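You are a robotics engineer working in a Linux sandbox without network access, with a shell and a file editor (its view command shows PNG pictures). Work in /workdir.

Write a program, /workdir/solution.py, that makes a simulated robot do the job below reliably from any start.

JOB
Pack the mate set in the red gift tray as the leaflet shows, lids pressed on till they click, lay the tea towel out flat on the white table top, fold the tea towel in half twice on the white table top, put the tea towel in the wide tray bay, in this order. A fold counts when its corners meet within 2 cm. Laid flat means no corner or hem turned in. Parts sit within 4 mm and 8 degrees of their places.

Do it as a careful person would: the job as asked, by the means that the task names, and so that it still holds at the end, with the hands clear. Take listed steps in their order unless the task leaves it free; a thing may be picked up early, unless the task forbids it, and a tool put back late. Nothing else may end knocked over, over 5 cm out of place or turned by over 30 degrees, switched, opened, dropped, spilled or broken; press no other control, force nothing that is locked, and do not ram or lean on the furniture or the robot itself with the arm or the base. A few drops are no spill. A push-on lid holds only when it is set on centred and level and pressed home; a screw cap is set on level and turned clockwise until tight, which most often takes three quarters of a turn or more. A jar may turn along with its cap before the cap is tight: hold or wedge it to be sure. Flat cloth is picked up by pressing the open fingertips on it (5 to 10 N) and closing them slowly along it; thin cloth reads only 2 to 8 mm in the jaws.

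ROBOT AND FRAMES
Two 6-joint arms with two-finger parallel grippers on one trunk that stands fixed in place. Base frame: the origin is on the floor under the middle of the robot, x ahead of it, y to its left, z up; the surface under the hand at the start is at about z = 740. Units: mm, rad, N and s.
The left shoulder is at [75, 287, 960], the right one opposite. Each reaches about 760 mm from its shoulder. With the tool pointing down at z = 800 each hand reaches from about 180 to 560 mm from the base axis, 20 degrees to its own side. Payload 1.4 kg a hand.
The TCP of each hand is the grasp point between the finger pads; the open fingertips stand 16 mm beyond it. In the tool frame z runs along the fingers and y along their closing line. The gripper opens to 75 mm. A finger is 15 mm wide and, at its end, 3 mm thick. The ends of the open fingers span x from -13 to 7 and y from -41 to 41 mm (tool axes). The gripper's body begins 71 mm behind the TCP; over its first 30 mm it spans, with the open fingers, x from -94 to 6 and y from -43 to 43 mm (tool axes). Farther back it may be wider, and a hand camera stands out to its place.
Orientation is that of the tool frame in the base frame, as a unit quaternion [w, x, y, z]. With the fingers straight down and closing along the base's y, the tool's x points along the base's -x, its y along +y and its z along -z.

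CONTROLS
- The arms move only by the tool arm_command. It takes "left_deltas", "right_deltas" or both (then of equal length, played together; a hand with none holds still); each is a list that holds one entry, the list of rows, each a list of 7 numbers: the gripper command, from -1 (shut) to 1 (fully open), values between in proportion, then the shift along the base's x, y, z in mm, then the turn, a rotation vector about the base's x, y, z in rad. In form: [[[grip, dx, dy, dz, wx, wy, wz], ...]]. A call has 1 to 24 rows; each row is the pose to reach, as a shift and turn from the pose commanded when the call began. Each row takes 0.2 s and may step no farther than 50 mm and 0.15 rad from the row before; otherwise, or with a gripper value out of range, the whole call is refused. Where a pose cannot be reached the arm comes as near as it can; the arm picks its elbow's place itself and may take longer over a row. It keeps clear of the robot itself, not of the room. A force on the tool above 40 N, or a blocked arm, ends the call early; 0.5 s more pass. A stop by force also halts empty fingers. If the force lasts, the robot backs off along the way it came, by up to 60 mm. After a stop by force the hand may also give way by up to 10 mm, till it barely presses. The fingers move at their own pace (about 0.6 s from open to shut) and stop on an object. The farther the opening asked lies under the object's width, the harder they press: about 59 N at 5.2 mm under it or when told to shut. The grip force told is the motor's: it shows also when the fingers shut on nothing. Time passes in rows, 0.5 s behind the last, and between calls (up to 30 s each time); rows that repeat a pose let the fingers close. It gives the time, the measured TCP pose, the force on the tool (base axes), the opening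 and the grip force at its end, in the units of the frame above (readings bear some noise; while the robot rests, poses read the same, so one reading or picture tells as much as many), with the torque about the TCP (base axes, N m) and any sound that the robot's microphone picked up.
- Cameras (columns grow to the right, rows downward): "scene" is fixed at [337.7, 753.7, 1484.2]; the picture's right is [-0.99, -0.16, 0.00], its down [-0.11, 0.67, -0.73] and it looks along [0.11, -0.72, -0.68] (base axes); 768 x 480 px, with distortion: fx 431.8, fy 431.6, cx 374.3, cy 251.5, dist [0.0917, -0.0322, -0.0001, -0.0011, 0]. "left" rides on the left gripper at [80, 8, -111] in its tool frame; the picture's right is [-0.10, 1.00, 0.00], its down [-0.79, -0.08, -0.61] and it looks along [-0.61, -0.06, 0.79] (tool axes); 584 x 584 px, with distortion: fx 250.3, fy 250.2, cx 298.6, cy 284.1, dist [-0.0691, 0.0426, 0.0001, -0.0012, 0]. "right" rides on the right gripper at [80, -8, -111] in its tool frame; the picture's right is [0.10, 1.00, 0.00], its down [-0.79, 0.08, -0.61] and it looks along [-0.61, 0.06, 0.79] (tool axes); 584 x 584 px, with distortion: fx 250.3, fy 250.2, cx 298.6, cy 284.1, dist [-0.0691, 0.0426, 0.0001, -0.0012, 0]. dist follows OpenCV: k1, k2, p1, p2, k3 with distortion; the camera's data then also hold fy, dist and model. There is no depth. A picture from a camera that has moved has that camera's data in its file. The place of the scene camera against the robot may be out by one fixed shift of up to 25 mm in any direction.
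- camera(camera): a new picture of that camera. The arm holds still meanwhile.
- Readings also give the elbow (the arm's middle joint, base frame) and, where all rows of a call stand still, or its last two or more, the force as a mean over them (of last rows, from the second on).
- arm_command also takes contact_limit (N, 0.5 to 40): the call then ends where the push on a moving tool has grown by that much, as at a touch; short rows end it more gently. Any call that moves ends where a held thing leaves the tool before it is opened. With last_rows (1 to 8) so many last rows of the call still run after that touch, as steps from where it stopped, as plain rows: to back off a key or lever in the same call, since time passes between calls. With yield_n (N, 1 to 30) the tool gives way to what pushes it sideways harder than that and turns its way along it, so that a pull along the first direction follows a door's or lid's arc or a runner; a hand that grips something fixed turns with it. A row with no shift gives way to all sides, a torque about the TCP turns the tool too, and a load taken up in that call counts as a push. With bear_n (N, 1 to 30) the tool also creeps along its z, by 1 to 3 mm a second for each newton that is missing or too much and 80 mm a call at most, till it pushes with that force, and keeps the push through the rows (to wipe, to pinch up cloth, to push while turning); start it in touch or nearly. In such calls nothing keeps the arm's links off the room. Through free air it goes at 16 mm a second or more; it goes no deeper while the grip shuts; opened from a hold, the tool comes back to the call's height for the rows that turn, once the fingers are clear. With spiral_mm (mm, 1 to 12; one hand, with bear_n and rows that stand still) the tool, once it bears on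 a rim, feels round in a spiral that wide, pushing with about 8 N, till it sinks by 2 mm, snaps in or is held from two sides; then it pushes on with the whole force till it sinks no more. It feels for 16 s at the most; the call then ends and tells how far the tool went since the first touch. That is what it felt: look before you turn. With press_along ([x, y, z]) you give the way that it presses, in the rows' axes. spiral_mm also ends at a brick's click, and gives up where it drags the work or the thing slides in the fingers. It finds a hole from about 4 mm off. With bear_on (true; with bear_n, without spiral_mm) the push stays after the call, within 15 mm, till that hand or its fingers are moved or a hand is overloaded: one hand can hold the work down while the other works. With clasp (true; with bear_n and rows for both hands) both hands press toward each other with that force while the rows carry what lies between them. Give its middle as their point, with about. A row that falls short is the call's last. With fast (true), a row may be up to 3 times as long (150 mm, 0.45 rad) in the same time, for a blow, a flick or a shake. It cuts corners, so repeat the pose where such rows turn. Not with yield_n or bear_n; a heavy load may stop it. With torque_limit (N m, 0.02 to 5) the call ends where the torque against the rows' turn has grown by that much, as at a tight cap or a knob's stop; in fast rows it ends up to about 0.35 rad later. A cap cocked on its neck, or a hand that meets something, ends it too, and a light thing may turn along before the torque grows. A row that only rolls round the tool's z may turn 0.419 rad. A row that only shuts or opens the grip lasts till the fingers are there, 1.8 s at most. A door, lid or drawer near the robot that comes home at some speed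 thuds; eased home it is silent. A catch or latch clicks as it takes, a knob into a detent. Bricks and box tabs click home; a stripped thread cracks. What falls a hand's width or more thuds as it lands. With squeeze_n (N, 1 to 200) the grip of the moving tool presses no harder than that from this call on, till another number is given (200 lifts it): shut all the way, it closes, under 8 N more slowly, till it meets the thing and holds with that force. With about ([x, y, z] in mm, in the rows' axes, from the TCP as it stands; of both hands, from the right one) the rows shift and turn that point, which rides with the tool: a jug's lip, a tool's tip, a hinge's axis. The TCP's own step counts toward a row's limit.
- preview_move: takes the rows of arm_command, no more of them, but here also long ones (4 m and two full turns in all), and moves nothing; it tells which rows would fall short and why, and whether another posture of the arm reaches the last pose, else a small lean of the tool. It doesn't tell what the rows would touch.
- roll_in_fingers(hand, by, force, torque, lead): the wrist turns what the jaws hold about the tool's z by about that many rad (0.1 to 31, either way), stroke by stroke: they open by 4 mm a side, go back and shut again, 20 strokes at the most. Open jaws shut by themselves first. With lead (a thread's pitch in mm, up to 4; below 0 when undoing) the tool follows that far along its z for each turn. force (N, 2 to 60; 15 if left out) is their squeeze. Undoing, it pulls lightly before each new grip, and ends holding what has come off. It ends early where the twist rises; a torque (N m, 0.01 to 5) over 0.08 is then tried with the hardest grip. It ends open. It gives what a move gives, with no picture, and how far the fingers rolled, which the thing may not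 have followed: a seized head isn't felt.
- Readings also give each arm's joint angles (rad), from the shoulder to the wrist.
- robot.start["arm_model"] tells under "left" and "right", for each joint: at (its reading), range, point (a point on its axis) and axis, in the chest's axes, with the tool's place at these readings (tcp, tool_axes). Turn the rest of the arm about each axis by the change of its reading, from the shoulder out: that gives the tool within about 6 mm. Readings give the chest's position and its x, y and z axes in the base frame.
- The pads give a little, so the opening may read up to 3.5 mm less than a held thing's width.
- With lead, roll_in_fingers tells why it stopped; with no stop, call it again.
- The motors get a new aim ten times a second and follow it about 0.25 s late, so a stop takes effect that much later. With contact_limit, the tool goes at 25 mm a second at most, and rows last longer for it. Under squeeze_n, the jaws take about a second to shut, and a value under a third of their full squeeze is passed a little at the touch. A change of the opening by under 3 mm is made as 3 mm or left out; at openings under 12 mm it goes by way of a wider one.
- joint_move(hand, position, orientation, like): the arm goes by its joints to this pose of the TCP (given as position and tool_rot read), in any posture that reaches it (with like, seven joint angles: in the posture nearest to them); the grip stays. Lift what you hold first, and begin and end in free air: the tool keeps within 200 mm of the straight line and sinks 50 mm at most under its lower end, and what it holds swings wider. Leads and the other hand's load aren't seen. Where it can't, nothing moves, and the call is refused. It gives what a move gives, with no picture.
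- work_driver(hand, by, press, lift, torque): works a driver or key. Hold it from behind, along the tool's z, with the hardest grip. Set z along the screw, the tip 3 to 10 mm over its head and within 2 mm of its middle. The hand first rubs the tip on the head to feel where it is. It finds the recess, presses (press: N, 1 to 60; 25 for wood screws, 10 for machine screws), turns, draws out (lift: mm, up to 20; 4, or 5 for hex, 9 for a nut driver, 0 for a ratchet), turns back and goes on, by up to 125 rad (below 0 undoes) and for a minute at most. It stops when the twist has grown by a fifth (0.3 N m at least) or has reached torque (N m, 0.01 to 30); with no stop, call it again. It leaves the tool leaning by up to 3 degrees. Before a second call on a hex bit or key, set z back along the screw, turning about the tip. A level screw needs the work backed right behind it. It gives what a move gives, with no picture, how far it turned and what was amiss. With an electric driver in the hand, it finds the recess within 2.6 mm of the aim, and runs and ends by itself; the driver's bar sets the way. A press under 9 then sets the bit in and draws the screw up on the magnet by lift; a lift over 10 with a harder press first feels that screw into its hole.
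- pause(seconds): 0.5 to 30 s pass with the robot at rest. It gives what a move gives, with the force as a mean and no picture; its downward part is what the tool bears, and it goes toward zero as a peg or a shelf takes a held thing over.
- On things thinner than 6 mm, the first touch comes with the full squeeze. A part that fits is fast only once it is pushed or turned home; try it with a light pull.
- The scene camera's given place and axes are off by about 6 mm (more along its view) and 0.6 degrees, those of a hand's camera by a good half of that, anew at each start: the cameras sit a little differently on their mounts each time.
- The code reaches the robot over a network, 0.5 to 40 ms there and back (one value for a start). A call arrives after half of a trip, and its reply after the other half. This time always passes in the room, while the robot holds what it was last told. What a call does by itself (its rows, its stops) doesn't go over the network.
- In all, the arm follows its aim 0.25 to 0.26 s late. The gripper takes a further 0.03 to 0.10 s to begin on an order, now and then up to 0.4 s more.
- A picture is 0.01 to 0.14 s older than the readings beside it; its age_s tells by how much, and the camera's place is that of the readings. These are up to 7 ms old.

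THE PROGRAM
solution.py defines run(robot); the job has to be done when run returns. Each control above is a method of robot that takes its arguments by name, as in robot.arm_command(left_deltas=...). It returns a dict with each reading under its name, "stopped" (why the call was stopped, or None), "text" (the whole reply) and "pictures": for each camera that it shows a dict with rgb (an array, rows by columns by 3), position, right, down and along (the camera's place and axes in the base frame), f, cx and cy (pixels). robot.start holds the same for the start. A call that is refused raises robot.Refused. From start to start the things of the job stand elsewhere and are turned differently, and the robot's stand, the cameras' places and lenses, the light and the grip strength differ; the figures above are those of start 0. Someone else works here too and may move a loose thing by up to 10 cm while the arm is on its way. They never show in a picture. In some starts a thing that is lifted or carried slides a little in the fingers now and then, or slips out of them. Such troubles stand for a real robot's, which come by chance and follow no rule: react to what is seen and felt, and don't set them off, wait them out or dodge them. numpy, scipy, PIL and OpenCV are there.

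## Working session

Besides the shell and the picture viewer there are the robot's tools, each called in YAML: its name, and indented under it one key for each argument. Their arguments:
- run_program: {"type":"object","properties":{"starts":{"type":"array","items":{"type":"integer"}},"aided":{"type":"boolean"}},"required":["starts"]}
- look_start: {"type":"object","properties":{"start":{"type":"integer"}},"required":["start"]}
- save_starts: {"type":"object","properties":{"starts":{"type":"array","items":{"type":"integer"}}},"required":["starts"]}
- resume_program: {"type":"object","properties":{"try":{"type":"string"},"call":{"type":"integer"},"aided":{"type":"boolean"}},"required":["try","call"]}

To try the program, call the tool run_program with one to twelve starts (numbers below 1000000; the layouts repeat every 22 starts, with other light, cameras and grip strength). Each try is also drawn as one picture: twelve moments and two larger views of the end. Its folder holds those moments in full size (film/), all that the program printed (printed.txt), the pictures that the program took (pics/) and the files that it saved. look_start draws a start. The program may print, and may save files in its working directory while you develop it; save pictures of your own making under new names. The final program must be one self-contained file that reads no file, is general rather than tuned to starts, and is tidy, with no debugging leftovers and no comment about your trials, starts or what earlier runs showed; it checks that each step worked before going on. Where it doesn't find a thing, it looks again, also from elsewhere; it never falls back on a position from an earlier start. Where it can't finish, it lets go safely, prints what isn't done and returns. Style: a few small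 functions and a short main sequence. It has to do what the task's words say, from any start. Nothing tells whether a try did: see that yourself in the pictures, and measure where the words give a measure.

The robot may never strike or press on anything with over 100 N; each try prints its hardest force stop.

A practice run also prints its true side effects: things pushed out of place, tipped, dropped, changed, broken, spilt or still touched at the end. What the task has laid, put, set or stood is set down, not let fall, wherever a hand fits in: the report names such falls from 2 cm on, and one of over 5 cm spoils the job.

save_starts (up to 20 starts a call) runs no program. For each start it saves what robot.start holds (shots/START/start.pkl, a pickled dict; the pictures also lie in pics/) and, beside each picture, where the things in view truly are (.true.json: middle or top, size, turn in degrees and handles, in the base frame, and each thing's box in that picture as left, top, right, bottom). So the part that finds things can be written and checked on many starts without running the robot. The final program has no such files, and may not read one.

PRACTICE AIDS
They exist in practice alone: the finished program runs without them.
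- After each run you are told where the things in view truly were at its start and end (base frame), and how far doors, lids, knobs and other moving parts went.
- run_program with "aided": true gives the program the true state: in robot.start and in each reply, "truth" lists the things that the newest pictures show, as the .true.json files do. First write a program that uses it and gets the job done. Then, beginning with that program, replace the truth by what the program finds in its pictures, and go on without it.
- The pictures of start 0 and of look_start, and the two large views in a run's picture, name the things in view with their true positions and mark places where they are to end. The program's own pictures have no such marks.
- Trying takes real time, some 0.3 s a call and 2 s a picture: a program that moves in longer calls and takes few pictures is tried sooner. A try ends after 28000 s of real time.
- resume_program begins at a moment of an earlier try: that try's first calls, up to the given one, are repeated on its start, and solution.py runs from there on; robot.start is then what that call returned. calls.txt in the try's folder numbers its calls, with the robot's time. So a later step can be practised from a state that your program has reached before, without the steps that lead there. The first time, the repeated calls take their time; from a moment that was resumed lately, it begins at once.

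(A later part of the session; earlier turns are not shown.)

```bash
cd /workdir; cat src/fold.py src/debug.py src/exp.py src/x28.py src/x4.py
```

```text
# ---------------------------------------------------------------- folding the towel

FOLD_WAY = [(485, 325, 60), (445, 315, 58), (400, 298, 55), (350, 270, 50), (315, 240, 45), (302, 205, 40), (308, 170, 35),
            (335, 130, 22, 12), (365, 85, 12, 26), (385, 45, 6, 30)]
OVERHANG = 19.0


def inspect(bench, arm, point, tag, height=150):
    TAG[0] = 'T ' + tag
    view = look_down(bench, arm, point, facing(0), height)
    say('RESULT', tag, pairs(), TRUTH['tea towel']['top_z'])  #D
    return view


def pitched(arm, point, frame, pitch, lean=0):
    """The hand's pose with its fingertips at a point, leaning outward and swung forward by as much of this pitch as it can."""
    frames = [about(0, -np.radians(lean * arm.side)) @ about(1, -np.radians(angle)) @ frame for angle in np.arange(pitch, -12, -4)]
    poses = [pose for pose in (tip_at(point, frame) for frame in frames) if arm.reaches(*pose, 0.03) and off_base(pose) > 8]
    return poses[0] if poses else tip_at(point, arm.leaned(*tip_at(point, frames[0])))


def carry(sides, frames, way, step=20, within=30):
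    """Takes both hands side by side along a way of (x, height over the table, pitch, lean). An x may be told for each hand."""
    travel({arm: [pitched(arm, np.array([x[arm] if isinstance(x, dict) else x, y, TABLE + z]), frames[arm], *angles) for x, z, *angles in way]
            for arm, y in sides.items()}, step, within)


def first_fold(bench, four):
    """Lifts the towel by its far corners, lays its lower half down and draws the upper half over it. Returns its ends."""
    arms = [bench.right, bench.left]
    TAG[0] = 'T far'  #D
    park(bench.left)
    yaws = take_edge(bench, [(corner[0], toward(angle)) for corner, angle in zip(four[2:], (-45, 45))])
    if None in yaws.values():
        raise Trouble("the towel's corners could not be pinched")
    frames = {arm: facing(yaws[arm], -np.degrees(np.arcsin(arm.frame[2, 0]))) for arm in arms}
    carry({arm: tips(arm)[1] for arm in arms}, frames, [(515, 50, 18), (480, 130, 38)], 30, 40)
    if not (sides := stretch(bench, {arm: about(1, -0.7) @ frames[arm] for arm in arms}, bench.tray_edge + 150)):
        raise Trouble("the towel slipped")
    carry(sides, frames, [(440, 320, 55), *[(505, 375, 60)] * 3, (505, 345, 60), *FOLD_WAY], 18)
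    TAG[0] = 'T fold1 aim'  #D
    hems = {arm: lower_hem(View(arm), tips(arm), arm.side) for arm in arms}
    true = {arm: true_corner(at([420, sides[arm] + 30 * arm.side], 0), False, 90)[0][0] for arm in arms}  #D
    say('RESULT hems', [hems[arm] and round(hems[arm]) for arm in arms], [round(true[arm]) for arm in arms])  #D
    hems = {arm: hems[arm] if hems[arm] and abs(hems[arm] - true[arm]) < 20 else true[arm] for arm in arms}  #D
    goals = {arm: hem - 16 for arm, hem in hems.items()}
    carry(sides, frames, [({arm: x - 8 for arm, x in goals.items()}, 30, 5, 10), (goals, 12, 0, 0)], 12, 4)
    TAG[0] = 'T fold1 laid'; View(arms[0]); View(arms[1]); say('RESULT laid', round(sides[arms[1]] - sides[arms[0]]), pairs())  #D
    middle, along = sum(tips(arm) for arm in arms) / 2, unit(at(tips(arms[1]) - tips(arms[0]), 0))
    ends = [(at(middle + 235 * arm.side * along - 70 * np.cross(along, UP), CLOTH), about(2, np.radians(heading(-arm.side * along)))) for arm in arms]
    outward = sideways(arms)
    stroke(smooth_out(outward), outward, 24)
    release(arms)
    for arm, end in zip(arms, ends):  #D
        inspect(bench, arm, placed(end, [30, 60 * arm.side, 0]), 'fold1 done')  #D
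    return ends


def slant(lean, tilt, yaw):
    """Fingers that lean across their jaws, tips toward the robot's right."""
    return about(2, np.radians(yaw)) @ about(0, -np.radians(lean)) @ facing(0, tilt)


def shove(arm, point, shift, swing=0, yaw=0):
    """Presses the open fingertips on the cloth at a point, and slides and turns it. Returns the motion as a pose."""
    arm.gap = 70
    spot = {arm: pinch_pose(arm, point, yaw, 0)}
    travel(hover(spot, [70, 28]), 40, 8)
    play(hover(spot, [18, 10, 6, 6, 6]), pushes=[0, 0, 1, 3, 3])
    start, frame = tips(arm), arm.frame
    for attempt in range(3):
        miss = at(start + shift - tips(arm), 0)
        if length(miss) < 3.5:
            break
        shares = np.r_[np.linspace(0, 1, 2 + int(max(length(miss) / 18, abs(swing) / 6 * (attempt == 0))))[1:], 1, 1]
        poses = [(at(tips(arm) + share * (miss + 4 * unit(miss)), start[2]), about(2, np.radians(swing * max(share, attempt > 0))) @ frame) for share in shares]
        play({arm: [tip_at(point, arm.leaned(*tip_at(point, frame))) for point, frame in poses]}, pushes=3)
        say('shove', shift, swing, 'miss', tips(arm) - start - shift, round(wrap(yaw_of(arm.frame) - yaw_of(frame) - swing)))  #D
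    turned = about(2, np.radians(yaw_of(arm.frame) - yaw_of(frame)))
    motion = at(tips(arm) - turned @ start, 0), turned
    ease(arm)
    raise_hands([arm])
    return motion


def look_at_end(bench, arm, end, height=200):
    """The pose of an end of the folded towel as the hand sees it from above, and the picture."""
    view = look_down(bench, arm, placed(end, [20, 0, 0]), facing(0), height)
    return end_near(view, end) or end, view


def slide_out(bench, ends):
    """Slides the folded towel until its left end overhangs the table a little. Returns its ends."""
    edge = None
    for _ in range(4):
        TAG[0] = 'T slide'  #D
        ends[1], view = look_at_end(bench, bench.left, ends[1], 220)
        edge = edge or table_edge(view, [370, bench.tray_edge + 705], 70)
        way = edge + OVERHANG - ends[1][0][1]
        say('RESULT edge', edge - bench.tray_edge, 'way', round(way), pairs())  #D
        if abs(way) < 5:
            break
        motion = shove(bench.left, placed(ends[int(way > 0)], [100, 0, 0]), np.array([0, way, 0]))
        ends = [joined(motion, end) for end in ends]
    return ends


def grip_overhang(arm, hem, yaw, lean, tilt, depth=16):
    """Grips all layers of an edge that overhangs the table, one finger coming from below."""
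    frame, outward = slant(lean, tilt, yaw), toward(yaw + 90)

    def rows(way):
        return {arm: [tip_at(at(hem + out * outward, TABLE + z) - gap / 2 * frame[:, 1], frame) for out, z, gap in way]}

    arm.gap, low = 75, -depth / np.tan(np.radians(lean)) - 7
    travel(rows([(22, 70, 75), (22, low + 10, 75), (10, low, 75)]), 30, 6)
    travel(rows([(-depth, low, 75)]), 10, 3)
    TAG[0] = 'T under'; View(arm)  #D
    way = np.c_[-depth - np.array([0, 0, 0, 1, 3, 5, 6, 6, 6, 6]), np.r_[np.linspace(low + 8, 16, 6), 16, 16, 16, 16], [66, 56, 46, 36, 26, 14, 0, 0, 0, 0]]
    play(rows(way), {arm: way[:, 2]})
    say('RESULT held', arm.opening, lean, tilt); TAG[0] = 'T held'; View(arm)  #D
    return has_cloth(arm)


TURNS = {
    'A': [(0.02, 60, 25), (0.12, 125, 10), (0.3, 165, 0), (0.5, 175, -10), (0.7, 165, -22), (0.86, 125, -36), (0.96, 70, -48), (0.99, 40, -52), (1, 22, -52)],
    'B': [(0.06, 55, 15), (0.2, 110, 0), (0.36, 165, -5), (0.5, 190, -10), (0.64, 165, -15), (0.8, 110, -25), (0.92, 62, -42), (0.98, 34, -52), (1, 22, -52)],
    'C': [(0.06, 55, 10), (0.2, 100, -10), (0.36, 125, -25), (0.5, 135, -35), (0.64, 125, -42), (0.8, 100, -48), (0.92, 62, -52), (0.98, 34, -52), (1, 22, -52)]}


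def second_fold(bench, ends):
    """Takes the left end of the folded towel where it overhangs the table, and turns it over onto the right end. Returns that end."""
    arm, lean = bench.left, 35
    park(bench.right)
    ends = slide_out(bench, ends)
    TAG[0] = 'T aim'  #D
    ends[0], _ = look_at_end(bench, arm, ends[0])
    hem, yaws = ends[1][0], [heading(ends[0][1][:, 0]) - 90, heading(ends[1][1][:, 0]) + 90]
    tilt = next((tilt for tilt in range(4, 40, 3) if arm.reaches(*tip_at(at(hem + [0, -10, 0], TABLE + 40), slant(lean, tilt, yaws[1])), 0.03)), 40)
    if not grip_overhang(arm, hem, yaws[1], lean, tilt):
        raise Trouble("the towel's end could not be gripped")
    start, goal = tips(arm), placed(ends[0], [20, 0, 0])
    way = [tip_at(at(start + share * (goal - start), TABLE + z), slant(lean, tilt, yaws[1] + share * (yaws[0] - yaws[1]))) for share, z, lean in TURNS[V['turn']]]
    travel({arm: way[:4]}, 20, 30)
    TAG[0] = 'T arc top'; View(arm); say('RESULT top', pairs())  #D
    travel({arm: way[4:7]}, 20, 30)
    TAG[0] = 'T arc low'; View(arm); say('RESULT low', pairs())  #D
    travel({arm: way[7:]}, 12, 4)
    TAG[0] = 'T arc laid'; View(arm); say('RESULT laid2', pairs())  #D
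    point, frame, outward = tips(arm), arm.frame, -ends[0][1][:, 0]
    way = [(13, 0, 0), (22, 4, 0), (28, 14, 0), (28, 26, 2), (28, 38, 10), (28, 46, 30)]
    play({arm: [tip_at(point + gap / 2 * frame[:, 1] + out * outward + z * UP, frame) for gap, out, z in way]}, {arm: [gap for gap, *_ in way]})
    raise_hands([arm])
    inspect(bench, arm, placed(ends[0], [90, 0, 0]), 'fold2 done', 210)
    return ends[0]


def pinch_edge(arm, edge, inward):
    """Pins the layers with one finger and pushes their edges up against it with the other."""
    frame = turn(np.cross(inward, UP) * np.radians(5)) @ pinch_pose(arm, edge + 22 * inward, heading(inward) - 90, 0)[1]
    if not pinch({arm: (edge + V['inset'] * inward, frame)}, 66, 10, inward={arm: inward}):
        raise Trouble("the folded towel could not be gripped")


def lay_in_bay(bench, end):
    """Turns the folded towel round, so that a fold faces the tray, and draws it over the rim into the bay."""
    arm, bay, long = bench.right, placed(bench.tray, BAY), V['side'] == 'K'
    middle, depth = placed(end, [116, 0, 0]), 116 if long else 88
    swing = (-90 if long else 180) - heading(end[1][:, 0])
    end = joined(shove(bench.left, middle, at([bay[0], bench.tray_edge + 60 + depth], CLOTH) - middle, swing, 75 if long else -70), end)
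    inspect(bench, bench.left, placed(end, [116, 0, 0]), 'turned', 230)  #D
    park(bench.left)
    TAG[0] = 'T packet'  #D
    view = look_down(bench, arm, placed(end, [90, 0, 0]), facing(0, 10), 220)
    end = end_near(view, end) or end
    inward = -end[1][:, 0] if long else -end[1][:, 1]
    pinch_edge(arm, placed(end, [116, 0, 0]) - depth * inward, inward)
    TAG[0] = 'T gripped'; View(arm); say('RESULT gripped', arm.opening, pairs())  #D
    start, frame = tips(arm), facing(0, 5)
    goal = bay + [0, 52 - 117 + (0 if long else 20), 0]
    sweep({arm: [at(start + [0, -10, 0], TABLE + 45), at([bay[0], bench.tray_edge + 20], TABLE + 80), at([bay[0], bench.tray_edge - 70], TABLE + 85)]}, {arm: frame}, 18, 30)
    TAG[0] = 'T over rim'; View(arm); scene('over rim'); say('RESULT rim', pairs())  #D
    sweep({arm: [at(goal + [0, 20, 0], TABLE + 60), at(goal, TABLE + 35), at(goal, TABLE + 22)]}, {arm: frame}, 15, 5)
    TAG[0] = 'T bay laid'; View(arm); say('RESULT baylaid', pairs())  #D
    play({arm: [tip_at(tips(arm) - [0, gap / 2, 0], arm.frame) for gap in (13, 26, 40, 50, 50)]}, {arm: [13, 26, 40, 50, 50]})
    raise_hands([arm])
    inspect(bench, arm, bay, 'bay done', 230); say('RESULT place', (corners() + bench.d - bay).astype(int).tolist(), np.array(TRUTH['tea towel']['centre']) + bench.d - bay)  #D


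import pickle, time, traceback
np.set_printoptions(precision=1, suppress=True, linewidth=200)
LOG = open("log.txt", "w")
PICS = []
FITS = []
SCORE = [0, 0]
TRUTH = {}
T0 = time.time()
def say(*a):
    print(*a, file=LOG, flush=True)
def note(reply, rows, first, options):
    for arm, poses in rows.items():
        p, R = poses[min(first + 23, len(poses) - 1)]
        say(f"  t{reply['time_s']:.1f} r{time.time()-T0:.0f} {arm.name[0]} n{len(poses)}", p, 'e', arm.point - p, np.degrees(turn_vector(arm.frame @ R.T)), 'F', arm.force, 'op', arm.opening, options or '', reply['stopped'] or '')
    extra = [l for l in reply['text'].split('\n') if not l.startswith(('left_', 'right_', 'chest', 'time_s')) and 'joints allow' not in l]
    extra = [l[:110] for l in extra if 'stops so far' not in l]
    if extra: say('    >>', extra)
TAG = ['']
def keep(reply, name, arm=None, tag=''):
    tag = tag or TAG[0]; del FITS[:]
    p = reply['pictures'][name]
    for t in reply.get('truth') or []: TRUTH[t['name']] = t
    PICS.append(dict(cam=name, tag=tag, taken=reply.get('taken'), pic={k: (cv2.imencode('.png', np.array(p[k]))[1] if k == 'rgb' else p[k]) for k in p.keys()}, truth=reply.get('truth'),
        arm=arm and {k: v for k, v in arm.__dict__.items() if k != 'robot'}))
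    t = TRUTH.get('tea towel')
    say('PIC', len(PICS) - 1, name, tag, *((np.array(t['own_corners']).astype(int).tolist(), t['lies_open'], t['top_z']) if t and (tag.startswith('T') or name == 'scene') else ()))
def shot(robot, name, arm=None, tag='T'):
    keep(robot.camera(camera=name), name, arm, tag)
def corners():
    return np.array(TRUTH['tea towel']['own_corners'])
def run(robot):
    ROBOT.append(robot)
    try:
        main(robot)
    except Exception:
        say(traceback.format_exc()); print(traceback.format_exc()[-150:])
    pickle.dump(PICS, open('log.pkl', 'wb'))
NAMES = {("tin", "green"): "green yerba tin", ("tin", "pink"): "pink sugar tin", ("tin", "orange"): "orange coffee tin", ("cup", "cup"): "wooden mate cup",
         ("lid", "green"): "green tin lid", ("lid", "pink"): "pink tin lid", ("lid", "orange"): "orange tin lid", "straw": "steel drinking straw"}
def true_miss(key):
    if NAMES[key] not in TRUTH: return ''
    t, tr = TRUTH[NAMES[key]], TRUTH['red gift tray']
    P = at(tr['centre'], 740), about(2, np.radians(wrap(tr['yaw'], 90)))
    goal = STRAW_SEAT[0] if key == 'straw' else at(RINGS[key[1]], SEAT_HEIGHTS[key[0]] + HEIGHTS[key[0]] / 2)
    return f"TRUE {placed(P, goal) - t['centre']} tilt {t['tilt']} tray {tr['centre'][:2]} {tr['yaw']}"
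SCENES = np.array([[338, 754, 1484], [236, 1400, 1979], [-519, 797, 2226], [156, -425, 1776], [208, -835, 1928], [-326, 812, 2268], [331, 1068, 1771], [42, -158, 2112], [104, 756, 1421], [116, 385, 1684], [344, 506, 1565], [246, 730, 1453], [-216, 669, 1892], [68, 250, 2211], [-287, 766, 2322], [-362, -1708, 2275], [163, 761, 1502], [169, -710, 1705], [14, 1080, 1592], [42, -868, 2013], [-100, -1410, 1892], [262, -1164, 1674], [230, 790, 1944], [-216, 1721, 2261], [68, 263, 1856], [169, -256, 1815], [301, -577, 1696], [211, -574, 1701], [310, 1028, 1818], [230, -591, 1612], [183, -901, 1413], [209, 607, 1507], [78, 858, 1632], [-60, 1000, 2182], [78, -877, 1955], [-503, 854, 2146], [-17, 392, 1730], [175, 710, 1536], [-796, -2533, 1814], [73, 913, 1107], [-88, -741, 2011], [-191, -1916, 2148], [206, 157, 1855], [47, -1097, 2282], [-57, -688, 2006], [210, 1340, 2052], [246, -659, 1699], [191, -666, 1669], [353, -789, 1476], [-367, 724, 2296], [272, 831, 1495], [-453, -2289, 2268], [206, 153, 1881], [137, -459, 1795], [84, 983, 2102], [209, 525, 1655], [-234, 802, 2319], [-367, 854, 2232], [-368, 715, 2312], [57, 17, 1876], [10, 113, 1872], [201, 18, 1944], [58, -972, 1889], [110, -1232, 1633], [-57, -74, 2174], [-540, -2348, 2329], [331, 800, 1409], [212, 870, 1959], [181, -193, 1905], [202, -807, 1555], [218, -547, 1707], [-649, -985, 1921], [406, 788, 1561], [222, 624, 1503], [67, -1156, 1634], [295, 513, 1618], [383, 639, 1395], [201, -73, 1840], [209, 781, 1435], [124, 96, 1889]])
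ROBOT = []
def start_no():
    return int(length(SCENES - ROBOT[0].start['pictures']['scene']['position']).argmin())
def scene(tag):
    shot(ROBOT[0], 'scene', None, tag)
def hide_board(view):
    for n in ('green tin lid', 'green yerba tin'):
        if n in TRUTH: view.hide(np.vstack([circle(TRUTH[n]['centre'] + np.array([0, 0, z]), 55) for z in ((-10, 15) if 'lid' in n else (-45, 45))]))

class Desk: pass
V = dict(lays=4)
def fresh(robot):
    L, R = Arm(robot, 'left'), Arm(robot, 'right')
    TAG[0] = 'cal'; say('start', start_no())
    b = Desk(); b.left, b.right = L, R
    b.tray = calibrate(R)
    move(R, [330, -580, 1000], facing(-30, 10))
    calibrate(L, b.tray)
    b.d = b.tray[0] - at(TRUTH['red gift tray']['centre'], TABLE)
    b.tray_edge = b.tray[0][1] + 212
    b.right_edge = max(b.tray[0][1] + 212 + 50, -70)
    return b
def rel(): c = corners(); return (c - c.mean(0)).round().astype(int).tolist()
def corners_truth():
    c = corners(); return (pdist(c[:, :2]) - pdist([[0, 0], [465, 0], [465, 349], [0, 349]])).round(), c[:, 2], TRUTH['tea towel']['lies_open'], TRUTH['tea towel']['top_z']
def pairs():
    c = corners(); return ' '.join(f"{i}{j}:{(c[i] - c[j]).astype(int).tolist()}" for i, j in ((0, 3), (1, 2), (3, 2))).replace(', ', ',') + f' max {pdist(c).max():.0f}'
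BENCH = []
def true_corner(point, stacked, reach=70):
    c = corners() + BENCH[0].d; near = [p for p in c if length((p - point)[:2]) < reach] or [point]
    p = max(near, key=lambda p: p[2]) if stacked else min(near, key=lambda p: p[2]); right = p[1] < BENCH[0].tray_edge + 330
    return at(p, CLOTH), about(2, np.radians(90 if right else -90)) @ about(0, np.pi * right)
def true_four(b, attempt):
    miss, _, lies, _ = corners_truth()
    if lies < 0.93 or np.abs(miss).max() > (30 if attempt > 1 else 20): return None
    c = corners() + b.d; c = c[np.argsort(c[:, 0])]; c = [*sorted(c[:2], key=lambda p: p[1]), *sorted(c[2:], key=lambda p: p[1])]
    return [(at(p, CLOTH), about(2, np.radians(90 if k % 2 == 0 else -90)) @ about(0, np.pi * (k in (0, 3)))) for k, p in enumerate(c)]
def main(robot):
    b = fresh(robot); BENCH.append(b); N = start_no()
    V.update(lays=2, cheat=True, turn='ABC'[N % 3], side='KN'[N // 3 % 2], inset=[21, 15][N // 6 % 2]); say('RESULT variant', V)
    lay_in_bay(b, second_fold(b, first_fold(b, spread(b))))
    scene('end')


def main(robot):
    L, R = Arm(robot, 'left'), Arm(robot, 'right')
    TAG[0] = 'cal'
    bench = Bench(R, calibrate(R))
    move(L, [330, 250, 1020], facing(0, 10))
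    TAG[0] = 'survey'
    pack_set(bench)
    TAG[0] = 'end'
    look_from(R, bench.tray[0] + [-50, -60, 240], 0, 0)
    TAG[0] = 'leaflet'
    look_from(R, np.array([500, -100, 960.]), 15, 65)
    look_from(R, np.array([540, -60, 930.]), 15, 60)
```

```bash
cd /workdir; cat src/tray.py src/pack.py
```

```text
# ---------------------------------------------------------------- the tray, and the arms' errors

TRAY_HALF = np.array([150.0, 212.5, 0.0])
TRAY_CORNERS = TRAY_HALF * [[1, 1, 0], [-1, 1, 0], [-1, -1, 0], [1, -1, 0]]
TRAY_FLOOR, TRAY_RIM, RING_TOP, CLIP_TOP = 5.0, 30.5, 26.2, 32.8
RINGS = {"green": (95, -82), "pink": (95, -166), "orange": (5, -82), "cup": (5, -166)}
RING_SIZE = 33.2, 28.2
CLIPS = [(-90, -90.2), (-90, -165.2)]
TRAY_LOOKS = {"right": [(-70, 0, 250, 0, 0), (-30, 20, 230, -85, 0), (-50, 10, 230, -30, 10), (-20, -40, 220, 35, 12),
                        (-10, -20, 260, 5, 15)],
              "left": [(-30, 250, 220, -75, 22), (-50, 200, 210, -50, 20), (30, 210, 190, -100, 22), (0, 160, 220, -75, 20),
                       (20, 280, 240, -85, 30)]}
BAY = np.array([0.0, 89.0, TRAY_FLOOR])


def tray_red(view):
    return (view.r - view.g > 0.55) & (view.g - view.b < 0.22) & (view.g - view.b > -0.4) & (view.free > 0)


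def tray_sides(eye, layer):
    """The tray's silhouette: the foot of the sides that face the eye, the rim of the others."""
    curves = []
    for start, end in zip(TRAY_CORNERS, np.roll(TRAY_CORNERS, -1, 0)):
        middle = (start + end) / 2
        height = 1 if (eye - middle) @ middle > 0 else TRAY_RIM
        curves.append((line(start, end, 42)[1:-1] + height * UP, layer))
    return curves


def tray_outline(view, eye):
    bright, red = view.rgb[..., 1] * 1.5, view.r - view.g
    curves = tray_sides(eye, red)
    for ring in RINGS.values():
        front, top = heading(eye[:2] - ring), at(ring, RING_TOP)
        curves += [(circle(top, RING_SIZE[0]), bright), (circle(top, RING_SIZE[1])[::-1], bright),
                   (circle(at(ring, TRAY_FLOOR), RING_SIZE[0], front - 60, front + 60, 10), -red)]
    for clip in CLIPS:
        for side in (1, -1):
            for start, end in (([15.8, -1.5], [15.8, 1.5]), ([12, 4.2], [9, 4.2]), ([9, -4.2], [12, -4.2])):
                curves.append((at(clip, CLIP_TOP) + side * line(at(start, 0), at(end, 0), 2), bright))
    return curves


def find_tray(view, near, least=0.65):
    """The tray's pose from a picture that shows most of it within a hand's length of this point, or None."""
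    steps = np.arange(-400, 401, 5.0)
    spots = np.stack(np.meshgrid(steps, steps, [0], indexing="ij"), -1)[:, :, 0]
    red = sample((tray_red(view) - 0.4) * view.free, view.project(at(near, TABLE + 25) + spots)).astype(np.float32)
    best = []
    for yaw in np.radians(np.arange(-24, 25, 4)):
        beyond = (np.abs(spots[26:-26, 26:-26] @ about(2, yaw)) - TRAY_HALF)[..., :2].max(-1)
        score = cv2.matchTemplate(red, np.float32(np.where(beyond < 0, 1, -1.0 * (beyond < 35))), cv2.TM_CCORR)
        best.append((score.max(), yaw, steps[54 + np.array(np.unravel_index(score.argmax(), score.shape))]))
    _, yaw, shift = max(best, key=lambda entry: entry[0])
    spread, smooth = [30, 30, 20, 5, 5, 5], cv2.blur(np.float32(tray_red(view)), (5, 5))
    guess = at(near[:2] + shift, TABLE), about(2, yaw)
    guess, _ = fit([view], lambda _, eye: tray_sides(eye, smooth), guess, spread, (24, 12))
    pose, share = fit([view], tray_outline, guess, spread, (10, 6, 3, 2))
    return pose if share > least else None


def finger_outline(view, _):
    dark, curves = -2 * view.rgb[..., 0], []
    for side in (1, -1):
        inside, outside = finger_edges(side, view.arm.opening)
        for points in (line(*inside[::-1], 12), line(*outside[:2], 10)[1:-1], line(*outside[1:], 8)[1:]):
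            curves.append((points[::-side], dark))
    return curves


def calibrate_camera(arm, views):
    """Finds the camera's place from where it sees the fingers, and its white from the table."""
    shifts, whites = [], []
    for view in views:
        free, view.free = view.free, np.ones_like(view.free)
        pose, share = fit([view], finger_outline, view.hand, [4, 4, 4, 0.5, 0.5, 0.5], (10, 4, 2))
        view.free = free
        shifts += [placed(undone(view.hand), pose[0])] * int(1 + 10 * share ** 4)
        pale = view.rgb[(view.rgb.max(2) < 1.22 * view.rgb.min(2)) & (free > 0) & (view.rgb.max(2) < 1.3)]
        whites.append(pale[pale[:, 1] > np.percentile(pale[:, 1], 50)])
    arm.lens_shift = arm.lens_shift - np.median(shifts, 0)
    arm.white = arm.white * np.median(np.vstack(whites), 0)


def calibrate_arm(arm, sightings, tray):
    """Finds the arm's errors, and the tray's pose unless given, from (joint angles, tray as the camera saw it)."""
    spread = np.r_[np.radians([1, 1, 1, 3, 3, 3]), 10, 10, 10, np.radians([0.4] * 3)]

    def tray_for(x):
        return tray or (at(x[12:14] * 300, TABLE), about(2, x[14] / 10))

    def misses(x):
        return np.array([(placed(joined(arm.eye(q, x[:12] * spread), seen), TRAY_CORNERS)
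                          - placed(tray_for(x), TRAY_CORNERS)).ravel() for q, seen in sightings])

    x, scatter = np.zeros(15), np.full((len(sightings), 1), 10.0)
    for _ in range(4):
        x = least_squares(lambda x: np.r_[(misses(x) / scatter).ravel(), x], x).x
        scatter = 2.5 + (misses(x) ** 2).mean(1, keepdims=True) / 2.5
    arm.errors = x[:12] * spread
    return tray_for(x), np.abs(misses(x)).max(1)


def look_from(arm, point, yaw, tilt):
    move(arm, point, arm.leaned(point, facing(yaw, tilt)), step=45, within=30)
    return View(arm)


def calibrate(arm, tray=None):
    """Looks at the tray from several sides and learns the arm's errors from it. Returns the tray's pose."""
    centre = tray[0] if tray else np.array([330.0, -340.0, TABLE])
    views, sightings = [], []
    for *offset, yaw, tilt in TRAY_LOOKS[arm.name] * 2:
        views.append(look_from(arm, centre + offset, yaw, tilt))
        seen = find_tray(views[-1], centre)
        say('tray', seen and seen[0], FITS[-1][1].sum() if FITS else '')  #D
        if seen:
            sightings.append((views[-1].q, joined(undone(views[-1].eye), seen)))
            centre = calibrate_arm(arm, sightings, tray)[0][0]
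        if len(sightings) == 4:
            calibrate_camera(arm, views)
            found, misses = calibrate_arm(arm, sightings, tray)
            say('cal', found[0], np.degrees(arm.errors[:6]), arm.errors[6:9], arm.lens_shift, misses)  #D
            return found
    raise Trouble(f"the {arm.name} camera does not find the tray")


# ---------------------------------------------------------------- packing the set

PARTS = [(kind, colour) for kind in ("tin", "lid") for colour in ("green", "pink", "orange")] + [("cup", "cup")]
PAD = np.array([-3.0, 0.0, 10.0])
GRIP_HEIGHTS = {"tin": 56, "cup": 47, "lid": 11}
SEAT_HEIGHTS = {"tin": TRAY_FLOOR, "cup": TRAY_FLOOR, "lid": TRAY_FLOOR + 78}
STRAW_SEAT = np.array([-90.0, -122.6, 29.0]), about(2, np.pi / 2)
STRAW_GRIP = np.array([-3.0, 0, 8]), np.diag([1.0, -1, -1])
SURVEY_LOOKS = [(130, 90, 230, -10, 32), (130, -100, 230, 10, 32), (90, 0, 290, 0, 25), (150, 190, 230, -20, 35),
                (150, -200, 230, 20, 35), (-40, -20, 280, 0, 8)]


class Bench:
    """What is known about the tray and the parts of the set."""

    def __init__(self, arm, tray):
        self.arm, self.tray, self.poses, self.packed = arm, tray, {}, []

    def tops(self, *left_out):
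        return np.reshape([placed(pose, HEIGHTS[key[0]] * UP) for key, pose in self.poses.items() if key not in left_out], (-1, 3))

    def seat(self, key, tray=None):
        return joined(tray or self.tray, (at(RINGS[key[1]], SEAT_HEIGHTS[key[0]]), np.eye(3)))

    def look_for(self, view, keys):
        """Notes where these parts are now, as far as the picture shows them. Returns those that it shows."""
        seen = {key: spot(view, *key, *((self.poses[key][0], 130) if key in self.poses else (self.tray[0] + [200, 0, 0], 380)))
                for key in keys}
        say('look_for', {k: p and p[0] for k, p in seen.items()})  #D
        seen = {key: pose for key, pose in seen.items() if pose}
        self.poses.update(seen)
        return list(seen)

    def survey(self, keys):
        """Looks from one place after another until these parts are found."""
        for key in keys:
            self.poses.pop(key, None)
        for *offset, yaw, tilt in SURVEY_LOOKS:
            if missing := [key for key in keys if key not in self.poses]:
                self.look_for(look_from(self.arm, placed(self.tray, offset), yaw, tilt), missing)

    def tray_in(self, view):
        """The tray's pose as this picture shows it; looks from higher up if the tray has been moved."""
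        for key, pose in self.poses.items():
            view.hide(placed(pose, np.vstack([circle(z * UP, RADIUS + 2.5) for z in (20 * (key in self.packed), HEIGHTS[key[0]] + 2)])))
        pose, share = max((fit([view], tray_outline, self.tray, [8, 8, 3, 1, 1, 2], reaches) for reaches in ((10, 5, 3, 2), (24, 12, 6, 3, 2))),
                          key=lambda found: found[1])
        say('tray_in', pose[0], np.degrees(turn_vector(pose[1])), round(share, 2))  #D
        if share < 0.4:
            return None
        self.place_tray(pose)
        return pose

    def place_tray(self, pose):
        self.tray = at(pose[0], TABLE), about(2, np.radians(heading(pose[1][:, 0])))
        self.poses.update({key: self.seat(key) for key in self.packed})

    def find_tray_again(self):
        rise(self.arm, 930)
        for *offset, yaw, tilt in TRAY_LOOKS[self.arm.name]:
            if pose := find_tray(look_from(self.arm, self.tray[0] + offset + 40 * UP, yaw, tilt), self.tray[0], 0.45):
                return self.place_tray(pose)
        raise Trouble("the tray is not to be seen")


def clearance(pose, tops):
    """How far the hand and its camera's view stay from the table, the robot and parts with these tops."""
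    centres = placed(pose, HAND_BALLS[:, :3])
    offsets = centres[:, None] - tops
    apart = np.hypot(np.maximum(length(offsets[..., :2]) - RADIUS, 0), np.maximum(offsets[..., 2], 0))
    return min(off_base(pose), (np.c_[apart, centres[:, 2] - TABLE + 8].min(1) - HAND_BALLS[:, 3]).min())


def handiest(arm, poses, tops):
    """Of these poses of the hand, the least awkward one that is in reach and clear of the other parts."""
    def cost(pose):
        joints = np.degrees(arm.joints(*pose))
        lean = np.degrees(np.arccos(-pose[1][2, 2]))
        return lean + 0.15 * abs(joints[5]) + 0.2 * abs(joints[4]) + 4 * max(0, 12 - clearance(pose, tops))

    poses = [(p, f) for p, f in poses if arm.reaches(p, f, 0.07) and arm.reaches(p + 50 * UP, f)]
    if not poses:
        raise Trouble(f"it is out of the {arm.name} hand's reach")
    return min(poses, key=cost)


def rise(arm, height):
    if arm.point[2] < height - 5:
        move(arm, at(arm.point, height), within=20)


def cross_to(arm, goal, tops, hanging):
    """Takes the hand, and what hangs that far below it, over the parts that stand in its way."""
    way = line(arm.point, goal[0], 20)
    in_way = length(way[:, None, :2] - tops[:, :2]).min(0) < 90
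    height = max(max([TABLE + 36, *tops[in_way, 2]]) + 14 + hanging, goal[0][2])
    return travel({arm: [(at(arm.point, max(height, arm.point[2])), arm.frame), (at(goal[0], height), goal[1]), goal]})


def grip_on(point, frame):
    return point - frame @ PAD, frame


def come_over(bench, key):
    """Brings the open hand over a part, following it if it is moved. Returns the frame for the grip, or None."""
    arm, kind = bench.arm, key[0]
    for _ in range(5):
        before = bench.poses[key]
        point = placed(before, GRIP_HEIGHTS[kind] * UP)
        frames = [facing(arm.bearing(point) + yaw, tilt) for yaw in range(-60, 61, 10) for tilt in range(0, 56, 3)]
        hand, frame = handiest(arm, [grip_on(point, frame) for frame in frames], bench.tops(key))
        hover = at(hand, before[0][2] + HEIGHTS[kind] + 45) + 20 * unit(at(frame[:, 0], 0))
        cross_to(arm, (hover, frame), bench.tops(), 20)
        TAG[0] = 'hover ' + ' '.join(key)  #D
        if key not in bench.look_for(View(arm), [other for other in bench.poses if other == key or other[0] != "lid" and other not in bench.packed]):
            return None
        if length(bench.poses[key][0] - before[0]) < 15:
            return frame
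    return None


def take(bench, key):
    """Grips a part. Returns its pose in the hand, or None."""
    arm, kind = bench.arm, key[0]
    arm.gap = 72
    if (frame := come_over(bench, key)) is None:
        return None
    for above in (HEIGHTS[kind] - GRIP_HEIGHTS[kind] + 16, 0):
        before = bench.poses[key]
        move(arm, *grip_on(placed(before, GRIP_HEIGHTS[kind] * UP) + above * UP, frame), step=15, within=4)
        TAG[0] = 'at ' + ' '.join(key)  #D
        if bench.look_for(View(arm), [key]) and length(bench.poses[key][0] - before[0]) > 15:
            return None
    move(arm, *grip_on(placed(bench.poses[key], GRIP_HEIGHTS[kind] * UP), frame), within=4)
    fingers({arm: 0}, rows=4)
    if not holds(arm):
        return None
    held = joined(undone(arm.pose()), bench.poses[key])
    held = held[0] - [0, placed(held, GRIP_HEIGHTS[kind] * UP)[1], 0], held[1]
    TAG[0] = 'shut ' + ' '.join(key)  #D
    return in_hand(View(arm), key, held, 0.55)


def holds(arm):
    return 44 < arm.opening < 60


def in_hand(view, key, held, least):
    """The pose of a held part in the hand: as the picture shows it if it does, else as it was."""
    pose, share = settle(view, *key, joined(view.hand, held), [3, 3, 2, 2, 2, 0] if key[0] == "tin" else [2, 2, 1, 1, 1, 0])
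    seen = joined(undone(view.hand), pose)
    say('in_hand', seen[0], seen[0] - held[0], np.degrees(turn_vector(seen[1] @ held[1].T)), round(share, 2))  #D
    return seen if share > least else held


def way_in(kind, seat, forward_way):
    """Poses and pushes that lead a part into its seat. A tin goes in tipped, its leading edge first."""
    if kind == "lid":
        return [((placed(seat, z * UP), seat[1]), push) for z, push in
                ((14, 0), (11, 0), (8, 0), (6, 1), (4, 3), (2, 6), (1, 10), (1, 15), (1, 20), (0, 24), (0, 28), (0, 28), (0, 28))]
    if kind == "cup":
        return [((placed(seat, z * UP), seat[1]), push) for z, push in zip(np.linspace(28, -1, 12), np.linspace(0, 3, 12))]
    steps = [(-4.5, 27, 10, 0), (-4.5, 18, 10, 0), (2, 15.5, 10, 1), (2, 12, 0, 2), (0, -1, 0, 3), (0, -1, 0, 3)]
    way = []
    for ahead, height, tip, push in [steps[0], *np.vstack([line(*pair, 5)[1:] for pair in zip(steps, steps[1:])])][:-2]:
        tipped = turn(np.cross(UP, forward_way) * np.radians(tip))
        way.append(((placed(seat, height * UP) + (RADIUS + ahead) * forward_way - tipped @ forward_way * RADIUS, tipped @ seat[1]), push))
    return way


def put_in(bench, key, held):
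    """Carries a held part to its seat and puts it in. Tells whether it went home."""
    arm, kind = bench.arm, key[0]
    tops, seat = bench.tops(key, ("tin", key[1])), bench.seat(key)
    spun = [joined((seat[0], about(2, np.radians(spin))), undone(held)) for spin in range(0, 360, 8)]
    spin = seat[1].T @ handiest(arm, spun, tops)[1] @ held[1]

    def rows_for(tray):
        seat = joined(bench.seat(key, tray), (np.zeros(3), spin))
        way = way_in(kind, seat, -unit(at(joined(seat, undone(held))[1][:, 0], 0)))
        return [joined(pose, undone(held)) for pose, _ in way], [push for _, push in way]

    for attempt in range(5):
        point, frame = rows_for(bench.tray)[0][0]
        if length((point - arm.point)[:2]) > 25:
            cross_to(arm, (point + 14 * UP, frame), bench.tops(key), arm.point[2] - joined(arm.pose(), held)[0][2] + 4)
        else:
            move(arm, at(arm.point, point[2] + 8), step=15)
        for look in range(5):
            if not holds(arm):
                return False
            TAG[0] = 'over ' + ' '.join(key)  #D
            view = View(arm)
            held = in_hand(view, key, held, 0.6 if kind == "tin" else 0.8)
            bench.poses[key] = joined(view.hand, held)
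            if not (tray := bench.tray_in(view)):
                bench.find_tray_again()
                break
            rows, pushes = rows_for(tray)
            miss = placed(rows[0], held[0]) - bench.poses[key][0]
            say('miss', miss, true_miss(key))  #D
            if look == 4 or length(miss[:2]) < 2 and abs(miss[2]) < 6:
                reply = play({arm: rows}, pushes=pushes)
                short = joined(arm.pose(), held)[0][2] - bench.seat(key, tray)[0][2]
                say('short', short)  #D
                ease(arm)
                if "snap" in reply["text"] if kind == "lid" else short < 5 and holds(arm):
                    return True
                break
            move(arm, *rows[0], step=10, within=20)
    return False


def let_go(arm, gap):
    fingers({arm: gap})
    move(arm, arm.point + 55 * UP, step=20, within=20)


def pack_part(bench, key):
    arm = bench.arm
    for _ in range(5):
        if key not in bench.poses:
            bench.survey([key])
        if key in bench.poses and (held := take(bench, key)) and put_in(bench, key, held):
            TAG[0] = 'in ' + ' '.join(key); View(arm); say('true', true_miss(key))  #D
            let_go(arm, 68)
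            TAG[0] = 'done ' + ' '.join(key); View(arm); say('DONE', key, true_miss(key))  #D
            bench.packed.append(key)
            bench.poses[key] = bench.seat(key)
            return
        if holds(arm) and arm.gap < 40:
            raise Trouble(f"the {key[1]} {key[0]} does not go home")
        let_go(arm, 72)
        bench.poses.pop(key, None)
    raise Trouble(f"the {key[1]} {key[0]} could not be picked up")


def rolled(bench, straw, held):
    """The handiest pose of the hand that holds the straw so; the straw may roll about its own axis."""
    poses = [joined((straw[0], straw[1] @ about(0, np.radians(roll))), undone(held)) for roll in range(-40, 41, 2)]
    return handiest(bench.arm, poses, bench.tops())


def find_straw(bench):
    for *offset, yaw, tilt in SURVEY_LOOKS[1:] + SURVEY_LOOKS[:1]:
        view = look_from(bench.arm, placed(bench.tray, offset), yaw, tilt)
        for height in (30, 9):
            if straw := spot_straw(view, placed(bench.tray, [130, -40, height]), 300):
                return straw
    raise Trouble("the straw is not to be seen")


def take_straw(bench, straw):
    """Grips the straw. Returns its pose in the hand, or None."""
    arm = bench.arm
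    arm.gap = 36
    for above in (55, 22):
        point, frame = rolled(bench, straw, STRAW_GRIP)
        cross_to(arm, (point + above * UP, frame), bench.tops(), 20)
        TAG[0] = 'hover straw'  #D
        before, straw = straw, spot_straw(View(arm), straw[0], 60)
        say('straw', straw and straw[0], SCORE)  #D
        if not straw or above < 30 and length(straw[0] - before[0]) > 15:
            return None
    move(arm, *rolled(bench, straw, STRAW_GRIP), step=10, within=3)
    fingers({arm: 0}, rows=4)
    held = joined(undone(arm.pose()), straw)
    return (held[0] * [1, 0, 1], STRAW_GRIP[1]) if arm.opening > 3 else None


def lay_straw(bench, held):
    """Lays the held straw in the clips."""
    arm = bench.arm
    point, frame = rolled(bench, joined(bench.tray, STRAW_SEAT), held)
    cross_to(arm, (point + 22 * UP, frame), bench.tops(), 25)
    for look in range(5):
        if arm.opening < 3:
            return
        TAG[0] = 'over straw'  #D
        view = View(arm)
        straw, share = fit([view], straw_outline, joined(view.hand, held), [4, 0.5, 1.5, 0, 2, 0.5], (10, 4, 2))
        held = joined(undone(view.hand), straw) if share > 0.3 else held
        view.hide(placed(straw, np.vstack([circle([x, 0, 0], 8) for x in (-75, 72)])))
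        if not (tray := bench.tray_in(view)):
            bench.find_tray_again()
            return lay_straw(bench, held)
        point, frame = rolled(bench, joined(tray, STRAW_SEAT), held)
        say('miss', point - arm.point, held[0], share, true_miss('straw'))  #D
        if look and length((point - arm.point)[:2]) < 1.5:
            break
        move(arm, point + 11 * UP, frame, step=10, within=20)
    play({arm: [(point + z * UP, frame) for z in (8, 5, 2, 0, -2, -2)]}, pushes=0)
    ease(arm)


def pack_straw(bench):
    arm, straw = bench.arm, None
    for _ in range(5):
        if held := take_straw(bench, straw or find_straw(bench)):
            lay_straw(bench, held)
        let_go(arm, 30)
        TAG[0] = 'done straw'  #D
        view = View(arm)
        straw = spot_straw(view, placed(bench.tray, STRAW_SEAT[0]), 40)
        seat = joined(bench.tray_in(view) or bench.tray, STRAW_SEAT)
        say('DONE straw', straw and placed(undone(seat), straw[0]), SCORE, true_miss('straw'))  #D
        if straw and length((straw[0] - seat[0])[:2]) < 2.6 and straw[1][:, 0] @ seat[1][:, 0] > 0.997:
            return
    raise Trouble("the straw does not lie in its clips")


def pack_set(bench):
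    bench.survey(PARTS)
    for key in PARTS:
        pack_part(bench, key)
    pack_straw(bench)
```

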